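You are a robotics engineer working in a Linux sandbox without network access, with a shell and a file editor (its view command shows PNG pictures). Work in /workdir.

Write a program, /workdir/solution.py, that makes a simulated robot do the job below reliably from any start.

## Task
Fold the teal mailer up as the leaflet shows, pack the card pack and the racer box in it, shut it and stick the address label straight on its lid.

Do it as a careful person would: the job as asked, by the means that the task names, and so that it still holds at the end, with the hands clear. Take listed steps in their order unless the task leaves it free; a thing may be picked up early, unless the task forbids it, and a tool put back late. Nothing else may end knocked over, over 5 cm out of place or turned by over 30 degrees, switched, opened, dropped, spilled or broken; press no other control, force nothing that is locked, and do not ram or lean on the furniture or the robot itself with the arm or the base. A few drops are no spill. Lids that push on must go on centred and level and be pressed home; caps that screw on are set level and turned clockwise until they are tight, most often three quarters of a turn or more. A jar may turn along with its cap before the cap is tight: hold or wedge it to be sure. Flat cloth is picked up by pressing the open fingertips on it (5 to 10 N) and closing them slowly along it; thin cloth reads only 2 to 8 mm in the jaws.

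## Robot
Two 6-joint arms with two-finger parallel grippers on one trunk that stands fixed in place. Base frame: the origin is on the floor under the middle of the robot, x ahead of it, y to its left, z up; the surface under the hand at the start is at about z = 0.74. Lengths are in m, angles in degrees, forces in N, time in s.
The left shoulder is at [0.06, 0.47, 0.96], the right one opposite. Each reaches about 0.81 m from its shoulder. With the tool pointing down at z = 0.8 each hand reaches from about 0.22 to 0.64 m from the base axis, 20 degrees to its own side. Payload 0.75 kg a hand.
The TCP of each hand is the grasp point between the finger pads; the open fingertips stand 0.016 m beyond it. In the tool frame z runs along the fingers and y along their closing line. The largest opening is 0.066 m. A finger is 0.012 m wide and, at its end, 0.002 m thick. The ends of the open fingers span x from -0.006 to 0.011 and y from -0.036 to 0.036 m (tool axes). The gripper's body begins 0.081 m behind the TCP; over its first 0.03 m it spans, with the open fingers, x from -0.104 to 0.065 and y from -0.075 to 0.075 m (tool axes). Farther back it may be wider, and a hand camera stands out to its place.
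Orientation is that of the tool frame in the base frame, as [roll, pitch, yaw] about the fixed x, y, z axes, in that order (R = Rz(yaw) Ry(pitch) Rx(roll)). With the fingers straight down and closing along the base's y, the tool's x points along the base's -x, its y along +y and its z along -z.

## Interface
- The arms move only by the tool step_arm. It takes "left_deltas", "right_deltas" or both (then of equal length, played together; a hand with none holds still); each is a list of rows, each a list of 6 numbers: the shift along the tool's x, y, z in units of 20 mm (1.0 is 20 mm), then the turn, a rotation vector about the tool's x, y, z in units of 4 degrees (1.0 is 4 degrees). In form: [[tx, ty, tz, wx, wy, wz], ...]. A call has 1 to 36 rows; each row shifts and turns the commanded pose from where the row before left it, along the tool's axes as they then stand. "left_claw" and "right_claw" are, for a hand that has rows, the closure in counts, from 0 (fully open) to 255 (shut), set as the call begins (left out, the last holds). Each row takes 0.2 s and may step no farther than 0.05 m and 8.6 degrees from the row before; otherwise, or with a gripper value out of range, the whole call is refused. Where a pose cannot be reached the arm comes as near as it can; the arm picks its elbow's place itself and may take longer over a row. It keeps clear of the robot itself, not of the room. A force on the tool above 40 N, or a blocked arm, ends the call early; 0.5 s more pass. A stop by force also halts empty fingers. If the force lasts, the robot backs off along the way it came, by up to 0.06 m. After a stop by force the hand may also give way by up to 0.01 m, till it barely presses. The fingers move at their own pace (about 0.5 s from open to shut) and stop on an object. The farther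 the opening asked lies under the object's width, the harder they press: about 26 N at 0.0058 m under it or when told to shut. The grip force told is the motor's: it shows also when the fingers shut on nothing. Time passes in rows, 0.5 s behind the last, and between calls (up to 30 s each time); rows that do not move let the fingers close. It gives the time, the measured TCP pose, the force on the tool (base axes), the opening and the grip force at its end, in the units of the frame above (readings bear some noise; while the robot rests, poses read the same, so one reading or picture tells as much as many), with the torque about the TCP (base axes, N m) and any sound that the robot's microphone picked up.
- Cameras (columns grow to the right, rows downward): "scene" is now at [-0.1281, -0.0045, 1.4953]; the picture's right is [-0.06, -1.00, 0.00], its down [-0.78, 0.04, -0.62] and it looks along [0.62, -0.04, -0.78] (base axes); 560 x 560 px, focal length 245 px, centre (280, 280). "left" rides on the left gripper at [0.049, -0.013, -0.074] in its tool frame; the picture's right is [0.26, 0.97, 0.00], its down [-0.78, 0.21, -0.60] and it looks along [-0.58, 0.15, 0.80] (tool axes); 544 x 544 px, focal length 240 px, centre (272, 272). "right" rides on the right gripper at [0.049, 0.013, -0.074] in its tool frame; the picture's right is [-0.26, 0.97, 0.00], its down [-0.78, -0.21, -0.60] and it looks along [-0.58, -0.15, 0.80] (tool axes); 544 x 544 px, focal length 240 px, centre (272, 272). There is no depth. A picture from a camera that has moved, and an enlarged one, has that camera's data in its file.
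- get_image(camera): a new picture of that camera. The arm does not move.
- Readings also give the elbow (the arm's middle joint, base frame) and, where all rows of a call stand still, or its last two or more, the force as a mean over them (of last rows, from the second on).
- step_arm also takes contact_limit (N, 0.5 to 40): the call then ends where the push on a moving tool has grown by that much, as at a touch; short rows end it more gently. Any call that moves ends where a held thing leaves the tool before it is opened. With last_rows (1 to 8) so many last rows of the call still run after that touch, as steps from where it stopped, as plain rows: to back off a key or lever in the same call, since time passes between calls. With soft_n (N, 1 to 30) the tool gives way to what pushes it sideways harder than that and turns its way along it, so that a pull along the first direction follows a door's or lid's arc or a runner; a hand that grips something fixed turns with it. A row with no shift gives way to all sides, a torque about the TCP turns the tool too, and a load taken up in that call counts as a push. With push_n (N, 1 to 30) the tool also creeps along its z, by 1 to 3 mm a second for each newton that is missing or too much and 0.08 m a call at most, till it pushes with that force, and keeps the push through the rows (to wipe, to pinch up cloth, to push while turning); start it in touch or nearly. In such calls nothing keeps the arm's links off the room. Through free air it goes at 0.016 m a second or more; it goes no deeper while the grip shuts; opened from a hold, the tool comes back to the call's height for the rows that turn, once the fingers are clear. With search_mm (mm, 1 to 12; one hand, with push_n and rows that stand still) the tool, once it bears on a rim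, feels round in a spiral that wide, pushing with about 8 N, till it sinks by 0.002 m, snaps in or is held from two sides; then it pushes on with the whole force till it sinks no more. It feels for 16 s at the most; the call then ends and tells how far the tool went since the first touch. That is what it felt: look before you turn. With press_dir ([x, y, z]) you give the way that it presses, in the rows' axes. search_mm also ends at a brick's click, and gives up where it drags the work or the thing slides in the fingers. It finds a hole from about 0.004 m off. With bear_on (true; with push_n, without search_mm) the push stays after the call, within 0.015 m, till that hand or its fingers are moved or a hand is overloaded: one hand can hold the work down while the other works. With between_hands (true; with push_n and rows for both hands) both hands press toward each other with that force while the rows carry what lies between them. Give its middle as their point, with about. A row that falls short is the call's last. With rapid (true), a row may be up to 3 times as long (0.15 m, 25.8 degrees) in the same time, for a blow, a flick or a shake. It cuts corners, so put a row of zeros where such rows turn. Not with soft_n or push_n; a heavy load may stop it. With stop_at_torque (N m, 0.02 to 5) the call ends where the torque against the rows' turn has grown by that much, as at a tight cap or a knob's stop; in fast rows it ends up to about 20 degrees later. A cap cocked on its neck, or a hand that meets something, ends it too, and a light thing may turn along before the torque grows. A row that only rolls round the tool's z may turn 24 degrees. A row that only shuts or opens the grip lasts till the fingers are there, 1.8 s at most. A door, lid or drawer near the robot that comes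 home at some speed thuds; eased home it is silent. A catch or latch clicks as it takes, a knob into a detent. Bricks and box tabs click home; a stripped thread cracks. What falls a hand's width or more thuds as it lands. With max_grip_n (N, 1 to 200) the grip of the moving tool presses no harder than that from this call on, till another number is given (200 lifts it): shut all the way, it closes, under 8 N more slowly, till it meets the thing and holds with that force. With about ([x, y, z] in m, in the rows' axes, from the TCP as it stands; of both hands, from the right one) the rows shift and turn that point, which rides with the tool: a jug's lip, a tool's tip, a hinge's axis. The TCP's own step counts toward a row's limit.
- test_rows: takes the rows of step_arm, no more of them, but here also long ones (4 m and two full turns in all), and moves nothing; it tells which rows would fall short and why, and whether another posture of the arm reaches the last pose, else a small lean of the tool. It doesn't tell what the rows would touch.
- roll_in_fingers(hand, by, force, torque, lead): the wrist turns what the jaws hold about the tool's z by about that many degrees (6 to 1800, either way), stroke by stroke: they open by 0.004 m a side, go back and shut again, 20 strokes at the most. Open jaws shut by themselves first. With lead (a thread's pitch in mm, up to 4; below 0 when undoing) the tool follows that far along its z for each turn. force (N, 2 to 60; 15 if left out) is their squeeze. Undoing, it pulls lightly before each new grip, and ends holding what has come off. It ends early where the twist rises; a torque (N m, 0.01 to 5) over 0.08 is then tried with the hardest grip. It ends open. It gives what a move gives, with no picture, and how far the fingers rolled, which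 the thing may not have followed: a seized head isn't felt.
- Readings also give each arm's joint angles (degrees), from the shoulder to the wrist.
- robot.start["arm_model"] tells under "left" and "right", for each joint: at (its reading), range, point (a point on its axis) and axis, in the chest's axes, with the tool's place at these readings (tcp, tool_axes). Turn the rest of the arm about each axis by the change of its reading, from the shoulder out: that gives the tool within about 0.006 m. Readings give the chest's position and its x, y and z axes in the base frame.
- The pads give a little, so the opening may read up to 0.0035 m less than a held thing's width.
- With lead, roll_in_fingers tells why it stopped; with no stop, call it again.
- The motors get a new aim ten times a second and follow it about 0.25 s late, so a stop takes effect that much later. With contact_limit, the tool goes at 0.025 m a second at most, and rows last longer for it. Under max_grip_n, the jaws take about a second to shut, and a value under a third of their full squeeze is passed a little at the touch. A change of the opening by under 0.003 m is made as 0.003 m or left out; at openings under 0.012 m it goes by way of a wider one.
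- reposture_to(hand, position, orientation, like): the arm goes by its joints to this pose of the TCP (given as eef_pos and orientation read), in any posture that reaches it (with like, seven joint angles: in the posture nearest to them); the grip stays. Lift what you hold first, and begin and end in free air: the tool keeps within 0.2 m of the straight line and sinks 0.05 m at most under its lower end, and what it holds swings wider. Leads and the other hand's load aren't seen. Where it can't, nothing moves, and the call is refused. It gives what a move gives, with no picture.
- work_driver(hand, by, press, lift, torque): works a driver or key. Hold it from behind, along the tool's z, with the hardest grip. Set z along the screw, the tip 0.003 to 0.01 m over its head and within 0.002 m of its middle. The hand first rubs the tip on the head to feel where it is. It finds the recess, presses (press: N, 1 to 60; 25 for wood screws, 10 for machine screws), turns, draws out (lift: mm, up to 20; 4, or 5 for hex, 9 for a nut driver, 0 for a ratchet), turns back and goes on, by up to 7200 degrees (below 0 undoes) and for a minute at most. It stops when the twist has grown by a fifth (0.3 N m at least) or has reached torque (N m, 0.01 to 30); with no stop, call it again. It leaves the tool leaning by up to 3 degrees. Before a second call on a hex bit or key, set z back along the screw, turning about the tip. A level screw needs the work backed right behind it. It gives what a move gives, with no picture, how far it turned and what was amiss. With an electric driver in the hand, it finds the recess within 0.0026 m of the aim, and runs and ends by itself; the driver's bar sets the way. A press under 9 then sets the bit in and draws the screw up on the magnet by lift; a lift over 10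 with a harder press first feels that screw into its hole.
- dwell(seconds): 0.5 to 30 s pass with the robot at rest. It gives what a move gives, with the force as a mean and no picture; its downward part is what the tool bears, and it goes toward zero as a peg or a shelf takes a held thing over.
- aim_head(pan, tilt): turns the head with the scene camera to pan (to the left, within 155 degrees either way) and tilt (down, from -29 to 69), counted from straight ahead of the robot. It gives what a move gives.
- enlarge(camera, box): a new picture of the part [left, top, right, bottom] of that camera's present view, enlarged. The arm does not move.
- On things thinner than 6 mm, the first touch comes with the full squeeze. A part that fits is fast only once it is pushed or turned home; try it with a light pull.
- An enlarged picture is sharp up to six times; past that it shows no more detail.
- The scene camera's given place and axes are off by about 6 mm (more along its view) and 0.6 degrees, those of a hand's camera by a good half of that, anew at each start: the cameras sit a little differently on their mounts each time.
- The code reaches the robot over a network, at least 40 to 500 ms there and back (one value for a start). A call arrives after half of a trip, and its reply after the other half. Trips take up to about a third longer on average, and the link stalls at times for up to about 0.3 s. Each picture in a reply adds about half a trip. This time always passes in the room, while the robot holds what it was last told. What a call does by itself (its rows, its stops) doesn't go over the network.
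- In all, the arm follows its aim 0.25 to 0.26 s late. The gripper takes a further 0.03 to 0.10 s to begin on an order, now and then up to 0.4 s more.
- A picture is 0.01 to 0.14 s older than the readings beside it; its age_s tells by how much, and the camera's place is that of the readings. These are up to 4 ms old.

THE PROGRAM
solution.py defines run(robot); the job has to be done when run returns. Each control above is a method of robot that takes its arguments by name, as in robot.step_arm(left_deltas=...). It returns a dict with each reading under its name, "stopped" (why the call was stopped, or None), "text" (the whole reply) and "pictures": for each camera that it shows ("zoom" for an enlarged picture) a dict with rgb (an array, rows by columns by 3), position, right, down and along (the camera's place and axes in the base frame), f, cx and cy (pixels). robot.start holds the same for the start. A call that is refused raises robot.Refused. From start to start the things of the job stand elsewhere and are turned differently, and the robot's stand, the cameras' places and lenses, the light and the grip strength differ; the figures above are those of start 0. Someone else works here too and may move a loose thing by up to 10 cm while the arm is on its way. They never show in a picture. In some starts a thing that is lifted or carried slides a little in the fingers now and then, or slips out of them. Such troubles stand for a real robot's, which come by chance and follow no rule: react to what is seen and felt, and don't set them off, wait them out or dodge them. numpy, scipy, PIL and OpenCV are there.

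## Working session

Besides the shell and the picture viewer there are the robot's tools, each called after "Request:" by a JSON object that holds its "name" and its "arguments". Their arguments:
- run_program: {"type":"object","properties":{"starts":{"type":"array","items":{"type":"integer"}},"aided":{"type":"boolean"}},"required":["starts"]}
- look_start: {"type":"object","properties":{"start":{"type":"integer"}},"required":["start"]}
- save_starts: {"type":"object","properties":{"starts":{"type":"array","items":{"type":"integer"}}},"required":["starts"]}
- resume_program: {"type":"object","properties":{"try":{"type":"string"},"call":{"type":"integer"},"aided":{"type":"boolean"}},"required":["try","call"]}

Start 0 reads:
clock: 0.0
left_eef_pos: [0.3755, 0.1819, 0.9884]
left_orientation: [179.4, -0.6, 179.8]
left_force: [-1.3, 0.5, -0.6]
left_ft_torque: [0.01, 0.04, -0.01]
left_width: 0.066
left_grip_force: 0.0
left_joint angles: [42.4, 14.7, 0.0, 84.3, 0.0, 81.8, 42.2]
left_elbow: [0.1589, 0.3799, 1.2349]
right_eef_pos: [0.2799, -0.0712, 1.0692]
right_orientation: [-179.2, -0.4, -179.9]
right_force: [-0.5, -0.8, -0.7]
right_ft_torque: [0.0, -0.03, -0.01]
right_width: 0.066
right_grip_force: 0.1
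right_joint angles: [61.2, 20.9, 0.0, 59.5, 0.0, 100.4, 61.0]
right_elbow: [0.1388, -0.3272, 1.2189]
chest position: [0.0, 0.0001, 0.9601]
chest axes: [[1.0, 0.0, 0.0], [0.0, 1.0, 0.0], [0.0, 0.0, 1.0]]
head pan, tilt: [-3.2, 51.7]
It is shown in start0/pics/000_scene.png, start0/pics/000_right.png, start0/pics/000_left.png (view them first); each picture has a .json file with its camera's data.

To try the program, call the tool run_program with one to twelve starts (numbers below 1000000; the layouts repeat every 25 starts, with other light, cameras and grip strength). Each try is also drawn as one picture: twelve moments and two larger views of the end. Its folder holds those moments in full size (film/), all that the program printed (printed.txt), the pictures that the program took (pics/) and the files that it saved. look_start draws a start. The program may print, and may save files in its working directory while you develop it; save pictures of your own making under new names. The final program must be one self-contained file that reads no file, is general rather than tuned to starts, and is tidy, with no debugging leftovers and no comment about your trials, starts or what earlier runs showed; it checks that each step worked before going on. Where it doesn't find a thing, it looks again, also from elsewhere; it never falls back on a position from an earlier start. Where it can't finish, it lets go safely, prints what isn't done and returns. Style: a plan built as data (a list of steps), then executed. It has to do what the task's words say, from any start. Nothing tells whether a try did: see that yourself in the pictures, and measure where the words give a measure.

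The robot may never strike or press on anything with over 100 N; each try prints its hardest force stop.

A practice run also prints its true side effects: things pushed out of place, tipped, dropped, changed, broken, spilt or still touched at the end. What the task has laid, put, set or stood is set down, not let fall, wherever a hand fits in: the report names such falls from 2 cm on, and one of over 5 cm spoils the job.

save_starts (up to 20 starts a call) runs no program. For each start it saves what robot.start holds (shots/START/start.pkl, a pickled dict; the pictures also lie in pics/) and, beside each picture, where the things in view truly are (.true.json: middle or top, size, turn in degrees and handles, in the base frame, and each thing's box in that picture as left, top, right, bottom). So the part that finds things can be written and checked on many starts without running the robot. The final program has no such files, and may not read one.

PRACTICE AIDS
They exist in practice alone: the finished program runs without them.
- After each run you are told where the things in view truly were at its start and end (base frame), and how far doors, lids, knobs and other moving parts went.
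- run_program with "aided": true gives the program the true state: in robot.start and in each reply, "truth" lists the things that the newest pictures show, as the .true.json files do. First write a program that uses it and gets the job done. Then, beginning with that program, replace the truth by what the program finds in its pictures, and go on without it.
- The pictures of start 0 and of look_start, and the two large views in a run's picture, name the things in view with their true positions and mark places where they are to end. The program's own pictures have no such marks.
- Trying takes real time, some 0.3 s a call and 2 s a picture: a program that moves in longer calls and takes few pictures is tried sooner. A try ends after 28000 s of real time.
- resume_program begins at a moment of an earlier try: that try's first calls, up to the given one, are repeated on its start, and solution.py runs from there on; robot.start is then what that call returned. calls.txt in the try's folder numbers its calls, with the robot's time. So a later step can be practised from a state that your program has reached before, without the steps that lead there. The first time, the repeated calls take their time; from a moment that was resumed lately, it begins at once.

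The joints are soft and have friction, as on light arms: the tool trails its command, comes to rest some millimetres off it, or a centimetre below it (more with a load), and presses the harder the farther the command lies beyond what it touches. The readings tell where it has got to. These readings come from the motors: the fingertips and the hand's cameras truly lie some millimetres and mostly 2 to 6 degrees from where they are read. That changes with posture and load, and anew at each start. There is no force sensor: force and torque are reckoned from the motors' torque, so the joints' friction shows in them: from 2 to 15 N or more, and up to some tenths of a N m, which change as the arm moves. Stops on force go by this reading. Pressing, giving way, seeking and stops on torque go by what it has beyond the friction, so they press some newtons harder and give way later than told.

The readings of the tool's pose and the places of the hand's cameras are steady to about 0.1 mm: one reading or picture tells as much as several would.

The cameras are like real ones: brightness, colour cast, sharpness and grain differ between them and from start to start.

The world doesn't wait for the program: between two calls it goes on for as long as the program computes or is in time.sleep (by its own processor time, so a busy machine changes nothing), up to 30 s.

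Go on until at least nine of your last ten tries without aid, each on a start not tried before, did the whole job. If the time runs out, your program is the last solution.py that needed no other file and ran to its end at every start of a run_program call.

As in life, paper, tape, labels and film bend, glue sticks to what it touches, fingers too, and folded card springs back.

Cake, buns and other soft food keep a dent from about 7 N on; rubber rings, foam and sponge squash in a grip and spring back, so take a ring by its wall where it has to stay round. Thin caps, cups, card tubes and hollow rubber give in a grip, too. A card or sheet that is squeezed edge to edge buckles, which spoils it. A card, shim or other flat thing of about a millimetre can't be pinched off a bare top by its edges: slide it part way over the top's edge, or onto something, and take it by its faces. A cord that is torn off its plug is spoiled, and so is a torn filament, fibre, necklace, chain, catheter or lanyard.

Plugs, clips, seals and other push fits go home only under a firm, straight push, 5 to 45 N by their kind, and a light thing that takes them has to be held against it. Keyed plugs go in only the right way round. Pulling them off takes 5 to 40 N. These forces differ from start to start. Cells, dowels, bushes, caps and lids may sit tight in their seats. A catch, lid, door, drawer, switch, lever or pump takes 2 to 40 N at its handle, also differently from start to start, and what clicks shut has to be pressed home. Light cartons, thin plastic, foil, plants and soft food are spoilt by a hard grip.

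```bash
cd /workdir; ls -laR . | head -50; cat start0/pics/*.json; nproc; free -g; python3 -V; pip list 2>/dev/null
```

```text
.:
total 16
drwxr-xr-x  4 agent agent 4096 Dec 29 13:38 .
drwxr-xr-x 22 root  root  4096 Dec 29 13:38 ..
drwxr-xr-x  2 agent agent 4096 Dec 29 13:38 pics
drwxr-xr-x  3 agent agent 4096 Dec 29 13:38 start0

./pics:
total 8
drwxr-xr-x 2 agent agent 4096 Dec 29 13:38 .
drwxr-xr-x 4 agent agent 4096 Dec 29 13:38 ..

./start0:
total 12
drwxr-xr-x 3 agent agent 4096 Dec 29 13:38 .
drwxr-xr-x 4 agent agent 4096 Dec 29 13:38 ..
drwxr-xr-x 2 agent agent 4096 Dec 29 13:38 pics

./start0/pics:
total 1156
drwxr-xr-x 2 agent agent   4096 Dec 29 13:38 .
drwxr-xr-x 3 agent agent   4096 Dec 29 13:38 ..
-rw-r--r-- 1 agent agent    197 Jan  1  1970 000_left.json
-rw-r--r-- 1 agent agent 351153 Jan  1  1970 000_left.png
-rw-r--r-- 1 agent agent    197 Jan  1  1970 000_right.json
-rw-r--r-- 1 agent agent 401470 Jan  1  1970 000_right.png
-rw-r--r-- 1 agent agent    201 Jan  1  1970 000_scene.json
-rw-r--r-- 1 agent agent 404400 Jan  1  1970 000_scene.png
{"position": [0.3274, 0.168, 1.0631], "right": [-0.2534, 0.9673, 0.0105], "down": [0.7823, 0.1984, 0.5905], "along": [0.5692, 0.1579, -0.8069], "f": 240.3, "cx": 272.0, "cy": 272.0, "age_s": 0.028}{"position": [0.231, -0.0577, 1.1424], "right": [0.2533, 0.9672, -0.0159], "down": [0.78, -0.1945, 0.5947], "along": [0.5721, -0.163, -0.8038], "f": 240.3, "cx": 272.0, "cy": 272.0, "age_s": 0.037}{"position": [-0.1281, -0.0045, 1.4953], "right": [-0.0566, -0.9984, 0.0], "down": [-0.7831, 0.0444, -0.6203], "along": [0.6193, -0.0351, -0.7844], "f": 244.6, "cx": 280.0, "cy": 280.0, "age_s": 0.051}2
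               total        used        free      shared  buff/cache   available
Mem:               3           0           3           0           0           3
Swap:              0           0           0
Python 3.13.15
```

View /workdir/start0/pics/000_scene.png

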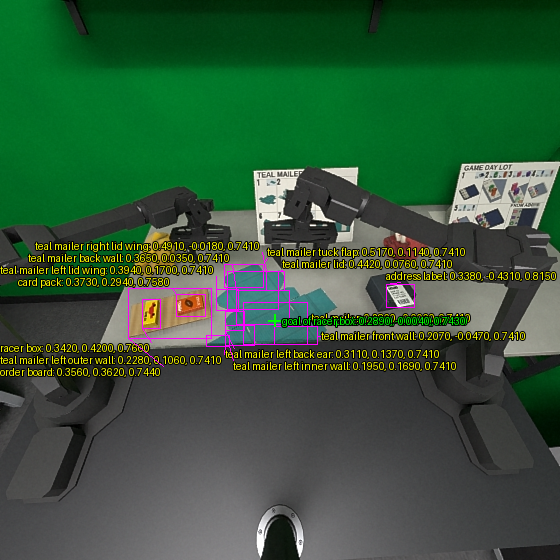

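View /workdir/start0/pics/000_right.png

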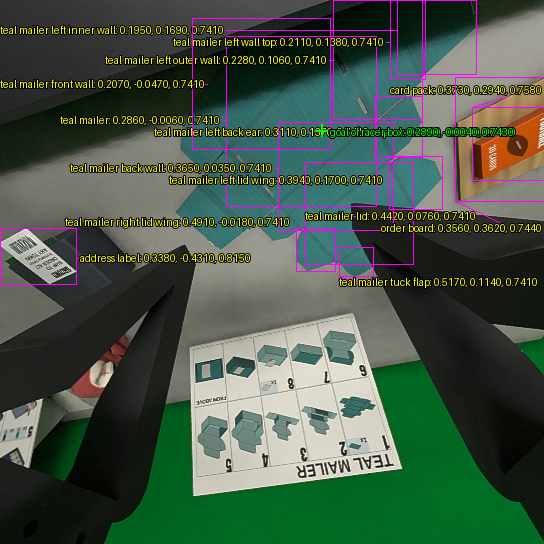

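View /workdir/start0/pics/000_left.png

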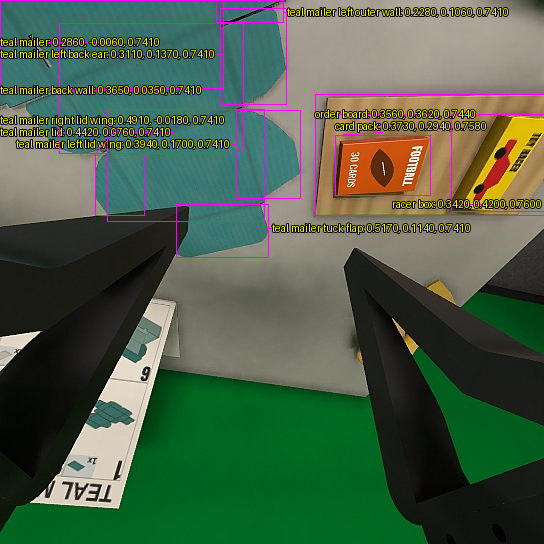

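Request:
{"name": "save_starts", "arguments": {"starts": [0,1,2,3,4,5,6,7,8,9,10,11,12]}}

```text
shots/0: start.pkl, pics/000_scene.true.json, pics/000_right.true.json, pics/000_left.true.json
shots/1: start.pkl, pics/000_scene.true.json, pics/000_right.true.json, pics/000_left.true.json
shots/2: start.pkl, pics/000_scene.true.json, pics/000_right.true.json, pics/000_left.true.json
shots/3: start.pkl, pics/000_scene.true.json, pics/000_right.true.json, pics/000_left.true.json
shots/4: start.pkl, pics/000_scene.true.json, pics/000_right.true.json, pics/000_left.true.json
shots/5: start.pkl, pics/000_scene.true.json, pics/000_right.true.json, pics/000_left.true.json
shots/6: start.pkl, pics/000_scene.true.json, pics/000_right.true.json, pics/000_left.true.json
shots/7: start.pkl, pics/000_scene.true.json, pics/000_right.true.json, pics/000_left.true.json
shots/8: start.pkl, pics/000_scene.true.json, pics/000_right.true.json, pics/000_left.true.json
shots/9: start.pkl, pics/000_scene.true.json, pics/000_right.true.json, pics/000_left.true.json
shots/10: start.pkl, pics/000_scene.true.json, pics/000_right.true.json, pics/000_left.true.json
shots/11: start.pkl, pics/000_scene.true.json, pics/000_right.true.json, pics/000_left.true.json
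shots/12: start.pkl, pics/000_scene.true.json, pics/000_right.true.json, pics/000_left.true.json
```

Request:
{"name": "save_starts", "arguments": {"starts": [13,14,15,16,17,18,19,20,21,22,23,24]}}

```text
shots/13: start.pkl, pics/000_scene.true.json, pics/000_right.true.json, pics/000_left.true.json
shots/14: start.pkl, pics/000_scene.true.json, pics/000_right.true.json, pics/000_left.true.json
shots/15: start.pkl, pics/000_scene.true.json, pics/000_right.true.json, pics/000_left.true.json
shots/16: start.pkl, pics/000_scene.true.json, pics/000_right.true.json, pics/000_left.true.json
shots/17: start.pkl, pics/000_scene.true.json, pics/000_right.true.json, pics/000_left.true.json
shots/18: start.pkl, pics/000_scene.true.json, pics/000_right.true.json, pics/000_left.true.json
shots/19: start.pkl, pics/000_scene.true.json, pics/000_right.true.json, pics/000_left.true.json
shots/20: start.pkl, pics/000_scene.true.json, pics/000_right.true.json, pics/000_left.true.json
shots/21: start.pkl, pics/000_scene.true.json, pics/000_right.true.json, pics/000_left.true.json
shots/22: start.pkl, pics/000_scene.true.json, pics/000_right.true.json, pics/000_left.true.json
shots/23: start.pkl, pics/000_scene.true.json, pics/000_right.true.json, pics/000_left.true.json
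shots/24: start.pkl, pics/000_scene.true.json, pics/000_right.true.json, pics/000_left.true.json
```

```bash
cd /workdir; ls shots/0 shots/0/pics; python3 -c "
import json
for c in ['scene','right','left']:
    d=json.load(open(f'shots/0/pics/000_{c}.true.json'))
    print(c)
    if isinstance(d,list):
        for x in d: print(x)
    else:
        for k,v in d.items():
            if isinstance(v,list):
                for x in v: print(k,x)
            else: print(k,v)
"; python3 -c "
import pickle
d=pickle.load(open('shots/0/start.pkl','rb'))
for k,v in d.items():
    if k!='pictures': print(k,':',v)
"
```

```text
shots/0:
pics
start.pkl

shots/0/pics:
000_left.json
000_left.png
000_left.true.json
000_right.json
000_right.png
000_right.true.json
000_scene.json
000_scene.png
000_scene.true.json
scene
time_s 0.0
things {'name': 'teal mailer', 'centre': [0.286, -0.006, 0.741], 'size': [0.186, 0.113, 0.003], 'yaw': -63.0, 'tilt': 0, 'foot_top_z': [0.74, 0.743], 'box': [243, 302, 307, 344]}
things {'name': 'card pack', 'centre': [0.373, 0.294, 0.758], 'size': [0.056, 0.09, 0.018], 'yaw': 17.0, 'tilt': 0, 'foot_top_z': [0.749, 0.767], 'box': [176, 294, 205, 316]}
things {'name': 'teal mailer inside', 'top': [0.289, -0.004, 0.743], 'size': [0.142, 0.086], 'yaw': -63.0}
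things {'name': 'racer box', 'centre': [0.342, 0.42, 0.76], 'size': [0.095, 0.04, 0.022], 'yaw': 10.0, 'tilt': 0, 'foot_top_z': [0.749, 0.771], 'box': [142, 299, 160, 328]}
things {'name': 'address label', 'centre': [0.338, -0.431, 0.815], 'size': [0.059, 0.083, 0.0], 'yaw': -80.0, 'tilt': 0, 'foot_top_z': [0.814, 0.816], 'box': [386, 284, 414, 307]}
things {'name': 'teal mailer left lid wing', 'centre': [0.394, 0.17, 0.741], 'handles': [[0.392, 0.196, 0.741]], 'moves': 'turns', 'axis': [0.89, 0.46, 0.0], 'pivot': [0.403, 0.148, 0.741], 'now': 0.0, 'shut_open': [90.0, 0.0], 'box': [216, 289, 238, 310]}
things {'name': 'teal mailer left back ear', 'centre': [0.311, 0.137, 0.741], 'handles': [[0.298, 0.152, 0.741]], 'moves': 'turns', 'axis': [0.89, 0.46, 0.0], 'pivot': [0.324, 0.115, 0.741], 'now': 0.0, 'shut_open': [90.0, 0.0], 'box': [225, 311, 244, 330]}
things {'name': 'teal mailer lid', 'centre': [0.442, 0.076, 0.741], 'moves': 'turns', 'axis': [0.46, -0.89, 0.0], 'pivot': [0.394, 0.05, 0.741], 'now': -0.0, 'shut_open': [90.0, 0.0], 'box': [227, 271, 278, 309]}
things {'name': 'teal mailer back wall', 'centre': [0.365, 0.035, 0.741], 'moves': 'turns', 'axis': [0.46, -0.89, 0.0], 'pivot': [0.336, 0.02, 0.741], 'now': -0.0, 'shut_open': [90.0, 0.0], 'box': [236, 290, 289, 324]}
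things {'name': 'teal mailer tuck flap', 'centre': [0.517, 0.114, 0.741], 'handles': [[0.535, 0.124, 0.741]], 'moves': 'turns', 'axis': [0.46, -0.89, 0.0], 'pivot': [0.491, 0.101, 0.741], 'now': -0.0, 'shut_open': [90.0, 0.0], 'box': [224, 264, 263, 287]}
things {'name': 'teal mailer left outer wall', 'centre': [0.228, 0.106, 0.741], 'moves': 'turns', 'axis': [0.89, 0.46, 0.0], 'pivot': [0.243, 0.077, 0.741], 'now': -0.0, 'shut_open': [90.0, 0.0], 'box': [225, 325, 254, 345]}
things {'name': 'teal mailer left wall top', 'centre': [0.211, 0.138, 0.741], 'moves': 'turns', 'axis': [0.89, 0.46, 0.0], 'pivot': [0.213, 0.135, 0.741], 'now': 0.0, 'shut_open': [90.0, 0.0]}
things {'name': 'teal mailer left inner wall', 'centre': [0.195, 0.169, 0.741], 'handles': [[0.184, 0.191, 0.741]], 'moves': 'turns', 'axis': [0.89, 0.46, 0.0], 'pivot': [0.21, 0.141, 0.741], 'now': 0.0, 'shut_open': [90.0, 0.0], 'box': [206, 335, 229, 346]}
things {'name': 'order board', 'centre': [0.356, 0.362, 0.744], 'size': [0.13, 0.27, 0.009], 'yaw': 14.0, 'tilt': 0, 'foot_top_z': [0.74, 0.749], 'box': [128, 288, 211, 338]}
things {'name': 'teal mailer right lid wing', 'centre': [0.491, -0.018, 0.741], 'handles': [[0.512, -0.034, 0.741]], 'moves': 'turns', 'axis': [-0.89, -0.46, 0.0], 'pivot': [0.479, 0.002, 0.741], 'now': 0.0, 'shut_open': [90.0, 0.0], 'box': [266, 271, 284, 290]}
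things {'name': 'teal mailer front wall', 'centre': [0.207, -0.047, 0.741], 'moves': 'turns', 'axis': [-0.46, 0.89, 0.0], 'pivot': [0.236, -0.032, 0.741], 'now': 0.0, 'shut_open': [90.0, 0.0], 'box': [274, 326, 317, 344]}
right
time_s 0.0
things {'name': 'teal mailer', 'centre': [0.286, -0.006, 0.741], 'size': [0.186, 0.113, 0.003], 'yaw': -63.0, 'tilt': 0, 'foot_top_z': [0.74, 0.743], 'box': [226, 36, 376, 206]}
things {'name': 'card pack', 'centre': [0.373, 0.294, 0.758], 'size': [0.056, 0.09, 0.018], 'yaw': 17.0, 'tilt': 0, 'foot_top_z': [0.749, 0.767], 'box': [472, 107, 544, 180]}
things {'name': 'teal mailer inside', 'top': [0.289, -0.004, 0.743], 'size': [0.142, 0.086], 'yaw': -63.0}
things {'name': 'racer box', 'centre': [0.342, 0.42, 0.76], 'size': [0.095, 0.04, 0.022], 'yaw': 10.0, 'tilt': 0, 'foot_top_z': [0.749, 0.771]}
things {'name': 'address label', 'centre': [0.338, -0.431, 0.815], 'size': [0.059, 0.083, 0.0], 'yaw': -80.0, 'tilt': 0, 'foot_top_z': [0.814, 0.816], 'box': [0, 228, 76, 284]}
things {'name': 'teal mailer left lid wing', 'centre': [0.394, 0.17, 0.741], 'handles': [[0.392, 0.196, 0.741]], 'moves': 'turns', 'axis': [0.89, 0.46, 0.0], 'pivot': [0.403, 0.148, 0.741], 'now': 0.0, 'shut_open': [90.0, 0.0], 'box': [389, 156, 442, 209]}
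things {'name': 'teal mailer left back ear', 'centre': [0.311, 0.137, 0.741], 'handles': [[0.298, 0.152, 0.741]], 'moves': 'turns', 'axis': [0.89, 0.46, 0.0], 'pivot': [0.324, 0.115, 0.741], 'now': 0.0, 'shut_open': [90.0, 0.0], 'box': [375, 96, 422, 157]}
things {'name': 'teal mailer lid', 'centre': [0.442, 0.076, 0.741], 'moves': 'turns', 'axis': [0.46, -0.89, 0.0], 'pivot': [0.394, 0.05, 0.741], 'now': -0.0, 'shut_open': [90.0, 0.0], 'box': [305, 162, 413, 264]}
things {'name': 'teal mailer back wall', 'centre': [0.365, 0.035, 0.741], 'moves': 'turns', 'axis': [0.46, -0.89, 0.0], 'pivot': [0.336, 0.02, 0.741], 'now': -0.0, 'shut_open': [90.0, 0.0], 'box': [278, 122, 393, 230]}
things {'name': 'teal mailer tuck flap', 'centre': [0.517, 0.114, 0.741], 'handles': [[0.535, 0.124, 0.741]], 'moves': 'turns', 'axis': [0.46, -0.89, 0.0], 'pivot': [0.491, 0.101, 0.741], 'now': -0.0, 'shut_open': [90.0, 0.0], 'box': [339, 247, 373, 276]}
things {'name': 'teal mailer left outer wall', 'centre': [0.228, 0.106, 0.741], 'moves': 'turns', 'axis': [0.89, 0.46, 0.0], 'pivot': [0.243, 0.077, 0.741], 'now': -0.0, 'shut_open': [90.0, 0.0], 'box': [333, 0, 422, 119]}
things {'name': 'teal mailer left wall top', 'centre': [0.211, 0.138, 0.741], 'moves': 'turns', 'axis': [0.89, 0.46, 0.0], 'pivot': [0.213, 0.135, 0.741], 'now': 0.0, 'shut_open': [90.0, 0.0], 'box': [390, 0, 425, 79]}
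things {'name': 'teal mailer left inner wall', 'centre': [0.195, 0.169, 0.741], 'handles': [[0.184, 0.191, 0.741]], 'moves': 'turns', 'axis': [0.89, 0.46, 0.0], 'pivot': [0.21, 0.141, 0.741], 'now': 0.0, 'shut_open': [90.0, 0.0], 'box': [397, 0, 476, 74]}
things {'name': 'order board', 'centre': [0.356, 0.362, 0.744], 'size': [0.13, 0.27, 0.009], 'yaw': 14.0, 'tilt': 0, 'foot_top_z': [0.74, 0.749], 'box': [455, 77, 544, 201]}
things {'name': 'teal mailer right lid wing', 'centre': [0.491, -0.018, 0.741], 'handles': [[0.512, -0.034, 0.741]], 'moves': 'turns', 'axis': [-0.89, -0.46, 0.0], 'pivot': [0.479, 0.002, 0.741], 'now': 0.0, 'shut_open': [90.0, 0.0], 'box': [296, 228, 335, 271]}
things {'name': 'teal mailer front wall', 'centre': [0.207, -0.047, 0.741], 'moves': 'turns', 'axis': [-0.46, 0.89, 0.0], 'pivot': [0.236, -0.032, 0.741], 'now': 0.0, 'shut_open': [90.0, 0.0], 'box': [192, 18, 330, 149]}
left
time_s 0.0
things {'name': 'teal mailer', 'centre': [0.286, -0.006, 0.741], 'size': [0.186, 0.113, 0.003], 'yaw': -63.0, 'tilt': 0, 'foot_top_z': [0.74, 0.743], 'box': [0, 0, 223, 88]}
things {'name': 'card pack', 'centre': [0.373, 0.294, 0.758], 'size': [0.056, 0.09, 0.018], 'yaw': 17.0, 'tilt': 0, 'foot_top_z': [0.749, 0.767], 'box': [335, 135, 430, 195]}
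things {'name': 'teal mailer inside', 'top': [0.289, -0.004, 0.743], 'size': [0.142, 0.086], 'yaw': -63.0}
things {'name': 'racer box', 'centre': [0.342, 0.42, 0.76], 'size': [0.095, 0.04, 0.022], 'yaw': 10.0, 'tilt': 0, 'foot_top_z': [0.749, 0.771], 'box': [451, 114, 544, 211]}
things {'name': 'address label', 'centre': [0.338, -0.431, 0.815], 'size': [0.059, 0.083, 0.0], 'yaw': -80.0, 'tilt': 0, 'foot_top_z': [0.814, 0.816]}
things {'name': 'teal mailer left lid wing', 'centre': [0.394, 0.17, 0.741], 'handles': [[0.392, 0.196, 0.741]], 'moves': 'turns', 'axis': [0.89, 0.46, 0.0], 'pivot': [0.403, 0.148, 0.741], 'now': 0.0, 'shut_open': [90.0, 0.0], 'box': [236, 110, 300, 198]}
things {'name': 'teal mailer left back ear', 'centre': [0.311, 0.137, 0.741], 'handles': [[0.298, 0.152, 0.741]], 'moves': 'turns', 'axis': [0.89, 0.46, 0.0], 'pivot': [0.324, 0.115, 0.741], 'now': 0.0, 'shut_open': [90.0, 0.0], 'box': [220, 8, 286, 104]}
things {'name': 'teal mailer lid', 'centre': [0.442, 0.076, 0.741], 'moves': 'turns', 'axis': [0.46, -0.89, 0.0], 'pivot': [0.394, 0.05, 0.741], 'now': -0.0, 'shut_open': [90.0, 0.0], 'box': [107, 109, 264, 221]}
things {'name': 'teal mailer back wall', 'centre': [0.365, 0.035, 0.741], 'moves': 'turns', 'axis': [0.46, -0.89, 0.0], 'pivot': [0.336, 0.02, 0.741], 'now': -0.0, 'shut_open': [90.0, 0.0], 'box': [59, 23, 243, 153]}
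things {'name': 'teal mailer tuck flap', 'centre': [0.517, 0.114, 0.741], 'handles': [[0.535, 0.124, 0.741]], 'moves': 'turns', 'axis': [0.46, -0.89, 0.0], 'pivot': [0.491, 0.101, 0.741], 'now': -0.0, 'shut_open': [90.0, 0.0], 'box': [176, 204, 268, 257]}
things {'name': 'teal mailer left outer wall', 'centre': [0.228, 0.106, 0.741], 'moves': 'turns', 'axis': [0.89, 0.46, 0.0], 'pivot': [0.243, 0.077, 0.741], 'now': -0.0, 'shut_open': [90.0, 0.0], 'box': [216, 0, 283, 22]}
things {'name': 'teal mailer left wall top', 'centre': [0.211, 0.138, 0.741], 'moves': 'turns', 'axis': [0.89, 0.46, 0.0], 'pivot': [0.213, 0.135, 0.741], 'now': 0.0, 'shut_open': [90.0, 0.0]}
things {'name': 'teal mailer left inner wall', 'centre': [0.195, 0.169, 0.741], 'handles': [[0.184, 0.191, 0.741]], 'moves': 'turns', 'axis': [0.89, 0.46, 0.0], 'pivot': [0.21, 0.141, 0.741], 'now': 0.0, 'shut_open': [90.0, 0.0]}
things {'name': 'order board', 'centre': [0.356, 0.362, 0.744], 'size': [0.13, 0.27, 0.009], 'yaw': 14.0, 'tilt': 0, 'foot_top_z': [0.74, 0.749], 'box': [315, 94, 544, 215]}
things {'name': 'teal mailer right lid wing', 'centre': [0.491, -0.018, 0.741], 'handles': [[0.512, -0.034, 0.741]], 'moves': 'turns', 'axis': [-0.89, -0.46, 0.0], 'pivot': [0.479, 0.002, 0.741], 'now': 0.0, 'shut_open': [90.0, 0.0], 'box': [95, 153, 144, 215]}
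things {'name': 'teal mailer front wall', 'centre': [0.207, -0.047, 0.741], 'moves': 'turns', 'axis': [-0.46, 0.89, 0.0], 'pivot': [0.236, -0.032, 0.741], 'now': 0.0, 'shut_open': [90.0, 0.0]}
stopped : None
text : clock: 0.0
left_eef_pos: [0.3755, 0.1819, 0.9884]
left_orientation: [179.4, -0.6, 179.8]
left_force: [-1.3, 0.5, -0.6]
left_ft_torque: [0.01, 0.04, -0.01]
left_width: 0.066
left_grip_force: 0.0
left_joint angles: [42.4, 14.7, 0.0, 84.3, 0.0, 81.8, 42.2]
left_elbow: [0.1589, 0.3799, 1.2349]
right_eef_pos: [0.2799, -0.0712, 1.0692]
right_orientation: [-179.2, -0.4, -179.9]
right_force: [-0.5, -0.8, -0.7]
right_ft_torque: [0.0, -0.03, -0.01]
right_width: 0.066
right_grip_force: 0.1
right_joint angles: [61.2, 20.9, 0.0, 59.5, 0.0, 100.4, 61.0]
right_elbow: [0.1388, -0.3272, 1.2189]
chest position: [0.0, 0.0001, 0.9601]
chest axes: [[1.0, 0.0, 0.0], [0.0, 1.0, 0.0], [0.0, 0.0, 1.0]]
head pan, tilt: [-3.2, 51.7]
clock : 0.0
left_eef_pos : [0.3755, 0.1819, 0.9884]
left_orientation : [179.4, -0.6, 179.8]
left_force : [-1.3, 0.5, -0.6]
left_ft_torque : [0.01, 0.04, -0.01]
left_width : 0.066
left_grip_force : 0.0
left_joint angles : [42.4, 14.7, 0.0, 84.3, 0.0, 81.8, 42.2]
left_elbow : [0.1589, 0.3799, 1.2349]
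right_eef_pos : [0.2799, -0.0712, 1.0692]
right_orientation : [-179.2, -0.4, -179.9]
right_force : [-0.5, -0.8, -0.7]
right_ft_torque : [0.0, -0.03, -0.01]
right_width : 0.066
right_grip_force : 0.1
right_joint angles : [61.2, 20.9, 0.0, 59.5, 0.0, 100.4, 61.0]
right_elbow : [0.1388, -0.3272, 1.2189]
chest position : [0.0, 0.0001, 0.9601]
chest axes : [[1.0, 0.0, 0.0], [0.0, 1.0, 0.0], [0.0, 0.0, 1.0]]
head pan, tilt : [-3.2, 51.7]
arm_model : {'left': {'at': [42.42, 14.69, 0.0, 84.29, 0.0, 81.85, 42.22], 'range': [[-175.0, 175.0], [-104.0, 70.0], [0.0, 0.0], [2.0, 178.0], [-175.0, 175.0], [-105.0, 126.0], [-175.0, 175.0]], 'point': [[0.06, 0.47, -0.0481], [0.06, 0.47, 0.0], [0.06, 0.47, 0.0], [0.1587, 0.3798, 0.2751], [0.3045, 0.2466, 0.2439], [0.3774, 0.1799, 0.2283], [0.3763, 0.181, 0.1235]], 'axis': [[0.0, 0.0, -1.0], [0.6746, 0.7382, 0.0], [0.0, 0.0, 0.0], [0.6746, 0.7382, 0.0], [-0.7292, 0.6663, 0.1561], [0.6746, 0.7382, -0.0001], [0.0107, -0.0097, 0.9999]], 'slides': [False, False, False, False, False, False, False], 'tcp': [0.3754, 0.1819, 0.0285], 'tool_axes': [[-0.9999, 0.0027, 0.0099], [0.0028, 0.9999, 0.0097], [-0.0099, 0.0097, -0.9999]]}, 'right': {'at': [61.16, 20.92, 0.0, 59.51, -0.01, 100.45, 60.96], 'range': [[-175.0, 175.0], [-104.0, 70.0], [0.0, 0.0], [2.0, 178.0], [-175.0, 175.0], [-105.0, 126.0], [-175.0, 175.0]], 'point': [[0.06, -0.47, -0.048], [0.06, -0.47, 0.0], [0.06, -0.47, 0.0], [0.1385, -0.3274, 0.259], [0.2336, -0.1547, 0.2922], [0.2812, -0.0683, 0.3088], [0.2804, -0.0697, 0.2041]], 'axis': [[0.0, 0.0, 1.0], [-0.876, 0.4824, 0.0], [0.0, 0.0, 0.0], [-0.876, 0.4824, 0.0], [0.4756, 0.8638, 0.1662], [-0.876, 0.4824, -0.0001], [-0.0073, -0.0135, -0.9999]], 'slides': [False, False, False, False, False, False, False], 'tcp': [0.2798, -0.071, 0.1091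], 'tool_axes': [[-1.0, -0.0026, 0.0065], [-0.0027, 0.9999, -0.0135], [-0.0065, -0.0135, -0.9999]]}}
```

```bash
cd /workdir; mkdir -p v; cat > tmp1.py <<'E'
import json,numpy as np,cv2
for s in range(25):
    T={}
    for c in ['scene','right','left']:
        for x in json.load(open(f'shots/{s}/pics/000_{c}.true.json'))['things']: T[x['name']]=x
    out=[f'{s}']
    for n in T:
        x=T[n]
        if 'moves' in x or n=='teal mailer inside': continue
        out.append(f"{n[:6]} {x['centre']} {x['size']} {x['yaw']}")
    print(' | '.join(out))
ims=[cv2.imread(f'shots/{s}/pics/000_scene.png')[130:400,60:560] for s in range(25)]
for k in range(2):
    sub=ims[k*12:k*12+12]
    cv2.imwrite(f'v/m{k}.png',np.vstack([np.hstack(sub[i*3:i*3+3]) for i in range(4)]))
E
python3 tmp1.py
```

```text
0 | teal m [0.286, -0.006, 0.741] [0.186, 0.113, 0.003] -63.0 | card p [0.373, 0.294, 0.758] [0.056, 0.09, 0.018] 17.0 | racer  [0.342, 0.42, 0.76] [0.095, 0.04, 0.022] 10.0 | addres [0.338, -0.431, 0.815] [0.059, 0.083, 0.0] -80.0 | order  [0.356, 0.362, 0.744] [0.13, 0.27, 0.009] 14.0
1 | teal m [0.372, -0.13, 0.741] [0.186, 0.113, 0.003] -55.0 | card p [0.248, 0.32, 0.758] [0.056, 0.09, 0.018] -85.0 | racer  [0.378, 0.326, 0.76] [0.095, 0.04, 0.022] -92.0 | addres [0.32, -0.432, 0.815] [0.059, 0.083, 0.0] -108.0 | order  [0.318, 0.323, 0.744] [0.13, 0.27, 0.009] -88.0
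2 | teal m [0.329, 0.009, 0.741] [0.186, 0.113, 0.003] -93.0 | card p [0.295, 0.363, 0.758] [0.056, 0.09, 0.018] -115.0 | racer  [0.41, 0.303, 0.76] [0.095, 0.04, 0.022] -122.0 | addres [0.252, -0.374, 0.815] [0.059, 0.083, 0.0] -86.0 | order  [0.357, 0.331, 0.744] [0.13, 0.27, 0.009] -118.0
3 | teal m [0.277, 0.024, 0.741] [0.186, 0.113, 0.003] -122.0 | card p [0.559, 0.352, 0.758] [0.056, 0.09, 0.018] 99.0 | racer  [0.429, 0.338, 0.76] [0.095, 0.04, 0.022] 92.0 | addres [0.267, -0.351, 0.815] [0.059, 0.083, 0.0] -100.0 | label  [0.308, -0.358, 0.777] [0.12, 0.118, 0.075] -100.0
4 | teal m [0.267, -0.044, 0.741] [0.186, 0.113, 0.003] -83.0 | card p [0.287, 0.415, 0.758] [0.056, 0.09, 0.018] 171.0 | racer  [0.259, 0.288, 0.76] [0.095, 0.04, 0.022] 164.0 | addres [0.254, -0.364, 0.815] [0.059, 0.083, 0.0] -84.0Traceback (most recent call last):
  File "/workdir/tmp1.py", line 10, in <module>
    out.append(f"{n[:6]} {x['centre']} {x['size']} {x['yaw']}")
                                        ~^^^^^^^^
KeyError: 'size'
```

View /workdir/v/m0.png

```text
The path /workdir/v/m0.png does not exist. Please provide a valid path.
```

View /workdir/v/m1.png

```text
The path /workdir/v/m1.png does not exist. Please provide a valid path.
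```

```bash
cd /workdir; cat > tmp1.py <<'E'
import json,numpy as np,cv2
names=set()
for s in range(25):
    T={}
    for c in ['scene','right','left']:
        for x in json.load(open(f'shots/{s}/pics/000_{c}.true.json'))['things']: T[x['name']]=x
    out=[f'{s}']
    for n in sorted(T):
        x=T[n]
        if n not in names: print('NEW',x)
        names.add(n)
        if 'size' not in x or n=='teal mailer inside': continue
        out.append(f"{n[:7]} {x.get('centre',x.get('top'))[:2]} {x['yaw']}")
    print(' | '.join(out))
ims=[cv2.imread(f'shots/{s}/pics/000_scene.png')[130:400,60:560] for s in range(25)]
for k in range(2):
    sub=ims[k*12:k*12+12]
    cv2.imwrite(f'v/m{k}.png',np.vstack([np.hstack(sub[i*3:i*3+3]) for i in range(4)]))
E
python3 tmp1.py | grep -v "NEW {'name': 'teal mailer l"
```

```text
NEW {'name': 'address label', 'centre': [0.338, -0.431, 0.815], 'size': [0.059, 0.083, 0.0], 'yaw': -80.0, 'tilt': 0, 'foot_top_z': [0.814, 0.816]}
NEW {'name': 'card pack', 'centre': [0.373, 0.294, 0.758], 'size': [0.056, 0.09, 0.018], 'yaw': 17.0, 'tilt': 0, 'foot_top_z': [0.749, 0.767], 'box': [335, 135, 430, 195]}
NEW {'name': 'order board', 'centre': [0.356, 0.362, 0.744], 'size': [0.13, 0.27, 0.009], 'yaw': 14.0, 'tilt': 0, 'foot_top_z': [0.74, 0.749], 'box': [315, 94, 544, 215]}
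NEW {'name': 'racer box', 'centre': [0.342, 0.42, 0.76], 'size': [0.095, 0.04, 0.022], 'yaw': 10.0, 'tilt': 0, 'foot_top_z': [0.749, 0.771], 'box': [451, 114, 544, 211]}
NEW {'name': 'teal mailer', 'centre': [0.286, -0.006, 0.741], 'size': [0.186, 0.113, 0.003], 'yaw': -63.0, 'tilt': 0, 'foot_top_z': [0.74, 0.743], 'box': [0, 0, 223, 88]}
NEW {'name': 'teal mailer back wall', 'centre': [0.365, 0.035, 0.741], 'moves': 'turns', 'axis': [0.46, -0.89, 0.0], 'pivot': [0.336, 0.02, 0.741], 'now': -0.0, 'shut_open': [90.0, 0.0], 'box': [59, 23, 243, 153]}
NEW {'name': 'teal mailer front wall', 'centre': [0.207, -0.047, 0.741], 'moves': 'turns', 'axis': [-0.46, 0.89, 0.0], 'pivot': [0.236, -0.032, 0.741], 'now': 0.0, 'shut_open': [90.0, 0.0]}
NEW {'name': 'teal mailer inside', 'top': [0.289, -0.004, 0.743], 'size': [0.142, 0.086], 'yaw': -63.0}
NEW {'name': 'teal mailer right lid wing', 'centre': [0.491, -0.018, 0.741], 'handles': [[0.512, -0.034, 0.741]], 'moves': 'turns', 'axis': [-0.89, -0.46, 0.0], 'pivot': [0.479, 0.002, 0.741], 'now': 0.0, 'shut_open': [90.0, 0.0], 'box': [95, 153, 144, 215]}
NEW {'name': 'teal mailer tuck flap', 'centre': [0.517, 0.114, 0.741], 'handles': [[0.535, 0.124, 0.741]], 'moves': 'turns', 'axis': [0.46, -0.89, 0.0], 'pivot': [0.491, 0.101, 0.741], 'now': -0.0, 'shut_open': [90.0, 0.0], 'box': [176, 204, 268, 257]}
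0 | address [0.338, -0.431] -80.0 | card pa [0.373, 0.294] 17.0 | order b [0.356, 0.362] 14.0 | racer b [0.342, 0.42] 10.0 | teal ma [0.286, -0.006] -63.0
NEW {'name': 'teal mailer right front ear', 'centre': [0.366, -0.274, 0.741], 'handles': [[0.38, -0.288, 0.741]], 'moves': 'turns', 'axis': [-0.82, -0.57, 0.0], 'pivot': [0.35, -0.255, 0.741], 'now': -0.0, 'shut_open': [90.0, 0.0]}
NEW {'name': 'teal mailer right outer wall', 'centre': [0.444, -0.233, 0.741], 'moves': 'turns', 'axis': [-0.82, -0.57, 0.0], 'pivot': [0.425, -0.206, 0.741], 'now': -0.0, 'shut_open': [90.0, 0.0], 'box': [0, 112, 64, 199]}
NEW {'name': 'teal mailer right wall top', 'centre': [0.464, -0.263, 0.741], 'moves': 'turns', 'axis': [-0.82, -0.57, 0.0], 'pivot': [0.462, -0.26, 0.741], 'now': 0.0, 'shut_open': [90.0, 0.0], 'box': [0, 167, 30, 198]}
1 | address [0.32, -0.432] -108.0 | card pa [0.248, 0.32] -85.0 | order b [0.318, 0.323] -88.0 | racer b [0.378, 0.326] -92.0 | teal ma [0.372, -0.13] -55.0
NEW {'name': 'teal mailer right inner wall', 'centre': [0.32, -0.188, 0.741], 'handles': [[0.319, -0.212, 0.741]], 'moves': 'turns', 'axis': [-1.0, 0.04, 0.0], 'pivot': [0.321, -0.156, 0.741], 'now': 0.0, 'shut_open': [90.0, 0.0]}
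2 | address [0.252, -0.374] -86.0 | card pa [0.295, 0.363] -115.0 | order b [0.357, 0.331] -118.0 | racer b [0.41, 0.303] -122.0 | teal ma [0.329, 0.009] -93.0
NEW {'name': 'label feeder', 'centre': [0.308, -0.358, 0.777], 'size': [0.12, 0.118, 0.075], 'yaw': -100.0, 'tilt': 0, 'foot_top_z': [0.74, 0.815]}
NEW {'name': 'teal mailer right back ear', 'centre': [0.29, -0.12, 0.741], 'handles': [[0.277, -0.134, 0.741]], 'moves': 'turns', 'axis': [-0.85, 0.53, 0.0], 'pivot': [0.305, -0.1, 0.741], 'now': 0.0, 'shut_open': [90.0, 0.0]}
3 | address [0.267, -0.351] -100.0 | card pa [0.559, 0.352] 99.0 | label f [0.308, -0.358] -100.0 | racer b [0.429, 0.338] 92.0 | teal ma [0.277, 0.024] -122.0
4 | address [0.254, -0.364] -84.0 | card pa [0.287, 0.415] 171.0 | racer b [0.259, 0.288] 164.0 | teal ma [0.267, -0.044] -83.0
NEW {'name': 'red t-shirt', 'centre': [0.653, -0.541, 0.772], 'corners': [[0.552, -0.49, 0.744], [0.7, -0.658, 0.748], [0.752, -0.585, 0.742], [0.582, -0.441, 0.743]], 'top_z': 0.851, 'own_corners': [[0.574, -0.545, 0.741], [0.646, -0.537, 0.741], [0.702, -0.639, 0.741], [0.598, -0.464, 0.741]], 'lies_open': 0.2, 'neck': [0.737, -0.564, 0.745]}
5 | address [0.227, -0.384] -113.0 | card pa [0.404, 0.353] 23.0 | label f [0.265, -0.4] -113.0 | racer b [0.36, 0.475] 16.0 | teal ma [0.348, -0.025] -57.0
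6 | address [0.307, -0.506] -92.0 | card pa [0.346, 0.272] 22.0 | order b [0.322, 0.338] 19.0 | racer b [0.303, 0.395] 15.0 | teal ma [0.353, -0.168] -39.0
7 | address [0.321, -0.366] -58.0 | card pa [0.249, 0.447] -76.0 | order b [0.317, 0.46] -79.0 | racer b [0.376, 0.472] -83.0 | teal ma [0.35, 0.11] -109.0
8 | address [0.227, -0.453] -92.0 | card pa [0.294, 0.286] -24.0 | order b [0.326, 0.348] -27.0 | racer b [0.354, 0.401] -31.0 | teal ma [0.303, 0.025] -74.0
9 | address [0.364, -0.408] -118.0 | card pa [0.446, 0.418] 175.0 | racer b [0.428, 0.289] 168.0 | teal ma [0.361, -0.038] -110.0
10 | address [0.358, -0.452] -82.0 | card pa [0.427, 0.266] 55.0 | racer b [0.325, 0.346] 48.0 | teal ma [0.321, -0.115] -106.0
11 | address [0.327, -0.333] -120.0 | card pa [0.525, 0.459] 173.0 | racer b [0.503, 0.331] 166.0 | teal ma [0.361, 0.074] -66.0
12 | address [0.23, -0.413] -113.0 | card pa [0.395, 0.355] 162.0 | label f [0.269, -0.429] -113.0 | order b [0.37, 0.289] 159.0 | racer b [0.349, 0.233] 155.0 | teal ma [0.328, -0.115] -82.0
13 | address [0.278, -0.348] -99.0 | card pa [0.345, 0.323] -6.0 | racer b [0.365, 0.452] -13.0 | teal ma [0.348, 0.0] -90.0
14 | address [0.251, -0.418] -88.0 | card pa [0.373, 0.311] -100.0 | order b [0.441, 0.295] -103.0 | racer b [0.499, 0.281] -107.0 | teal ma [0.282, -0.024] -53.0
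15 | address [0.246, -0.421] -83.0 | card pa [0.36, 0.288] 24.0 | racer b [0.313, 0.409] 17.0 | teal ma [0.389, -0.105] -114.0
16 | address [0.277, -0.432] -63.0 | card pa [0.28, 0.29] -21.0 | order b [0.309, 0.354] -24.0 | racer b [0.333, 0.409] -28.0 | teal ma [0.322, -0.116] -136.0
17 | address [0.268, -0.334] -91.0 | card pa [0.273, 0.397] -9.0 | order b [0.287, 0.465] -12.0 | racer b [0.3, 0.524] -16.0 | teal ma [0.25, 0.083] -91.0
18 | address [0.298, -0.421] -87.0 | card pa [0.299, 0.4] -132.0 | racer b [0.39, 0.308] -139.0 | teal ma [0.293, -0.013] -59.0
19 | address [0.321, -0.386] -105.0 | card pa [0.326, 0.238] 2.0 | order b [0.328, 0.308] -1.0 | racer b [0.329, 0.368] -5.0 | teal ma [0.38, -0.087] -150.0
20 | address [0.258, -0.311] -124.0 | card pa [0.282, 0.557] -173.0 | racer b [0.292, 0.427] -180.0 | teal ma [0.28, 0.095] -105.0
21 | address [0.36, -0.429] -128.0 | card pa [0.407, 0.3] 107.0 | order b [0.339, 0.283] 104.0 | racer b [0.281, 0.268] 100.0 | teal ma [0.283, -0.042] -72.0
22 | address [0.373, -0.387] -68.0 | card pa [0.339, 0.321] -102.0 | label f [0.411, -0.372] -68.0 | racer b [0.465, 0.287] -109.0 | teal ma [0.344, -0.056] -139.0
23 | address [0.325, -0.341] -120.0 | card pa [0.359, 0.401] -81.0 | racer b [0.489, 0.415] -88.0 | teal ma [0.366, 0.063] -73.0
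24 | address [0.284, -0.423] -60.0 | card pa [0.304, 0.297] -29.0 | racer b [0.373, 0.407] -36.0 | teal ma [0.33, -0.087] -74.0
```

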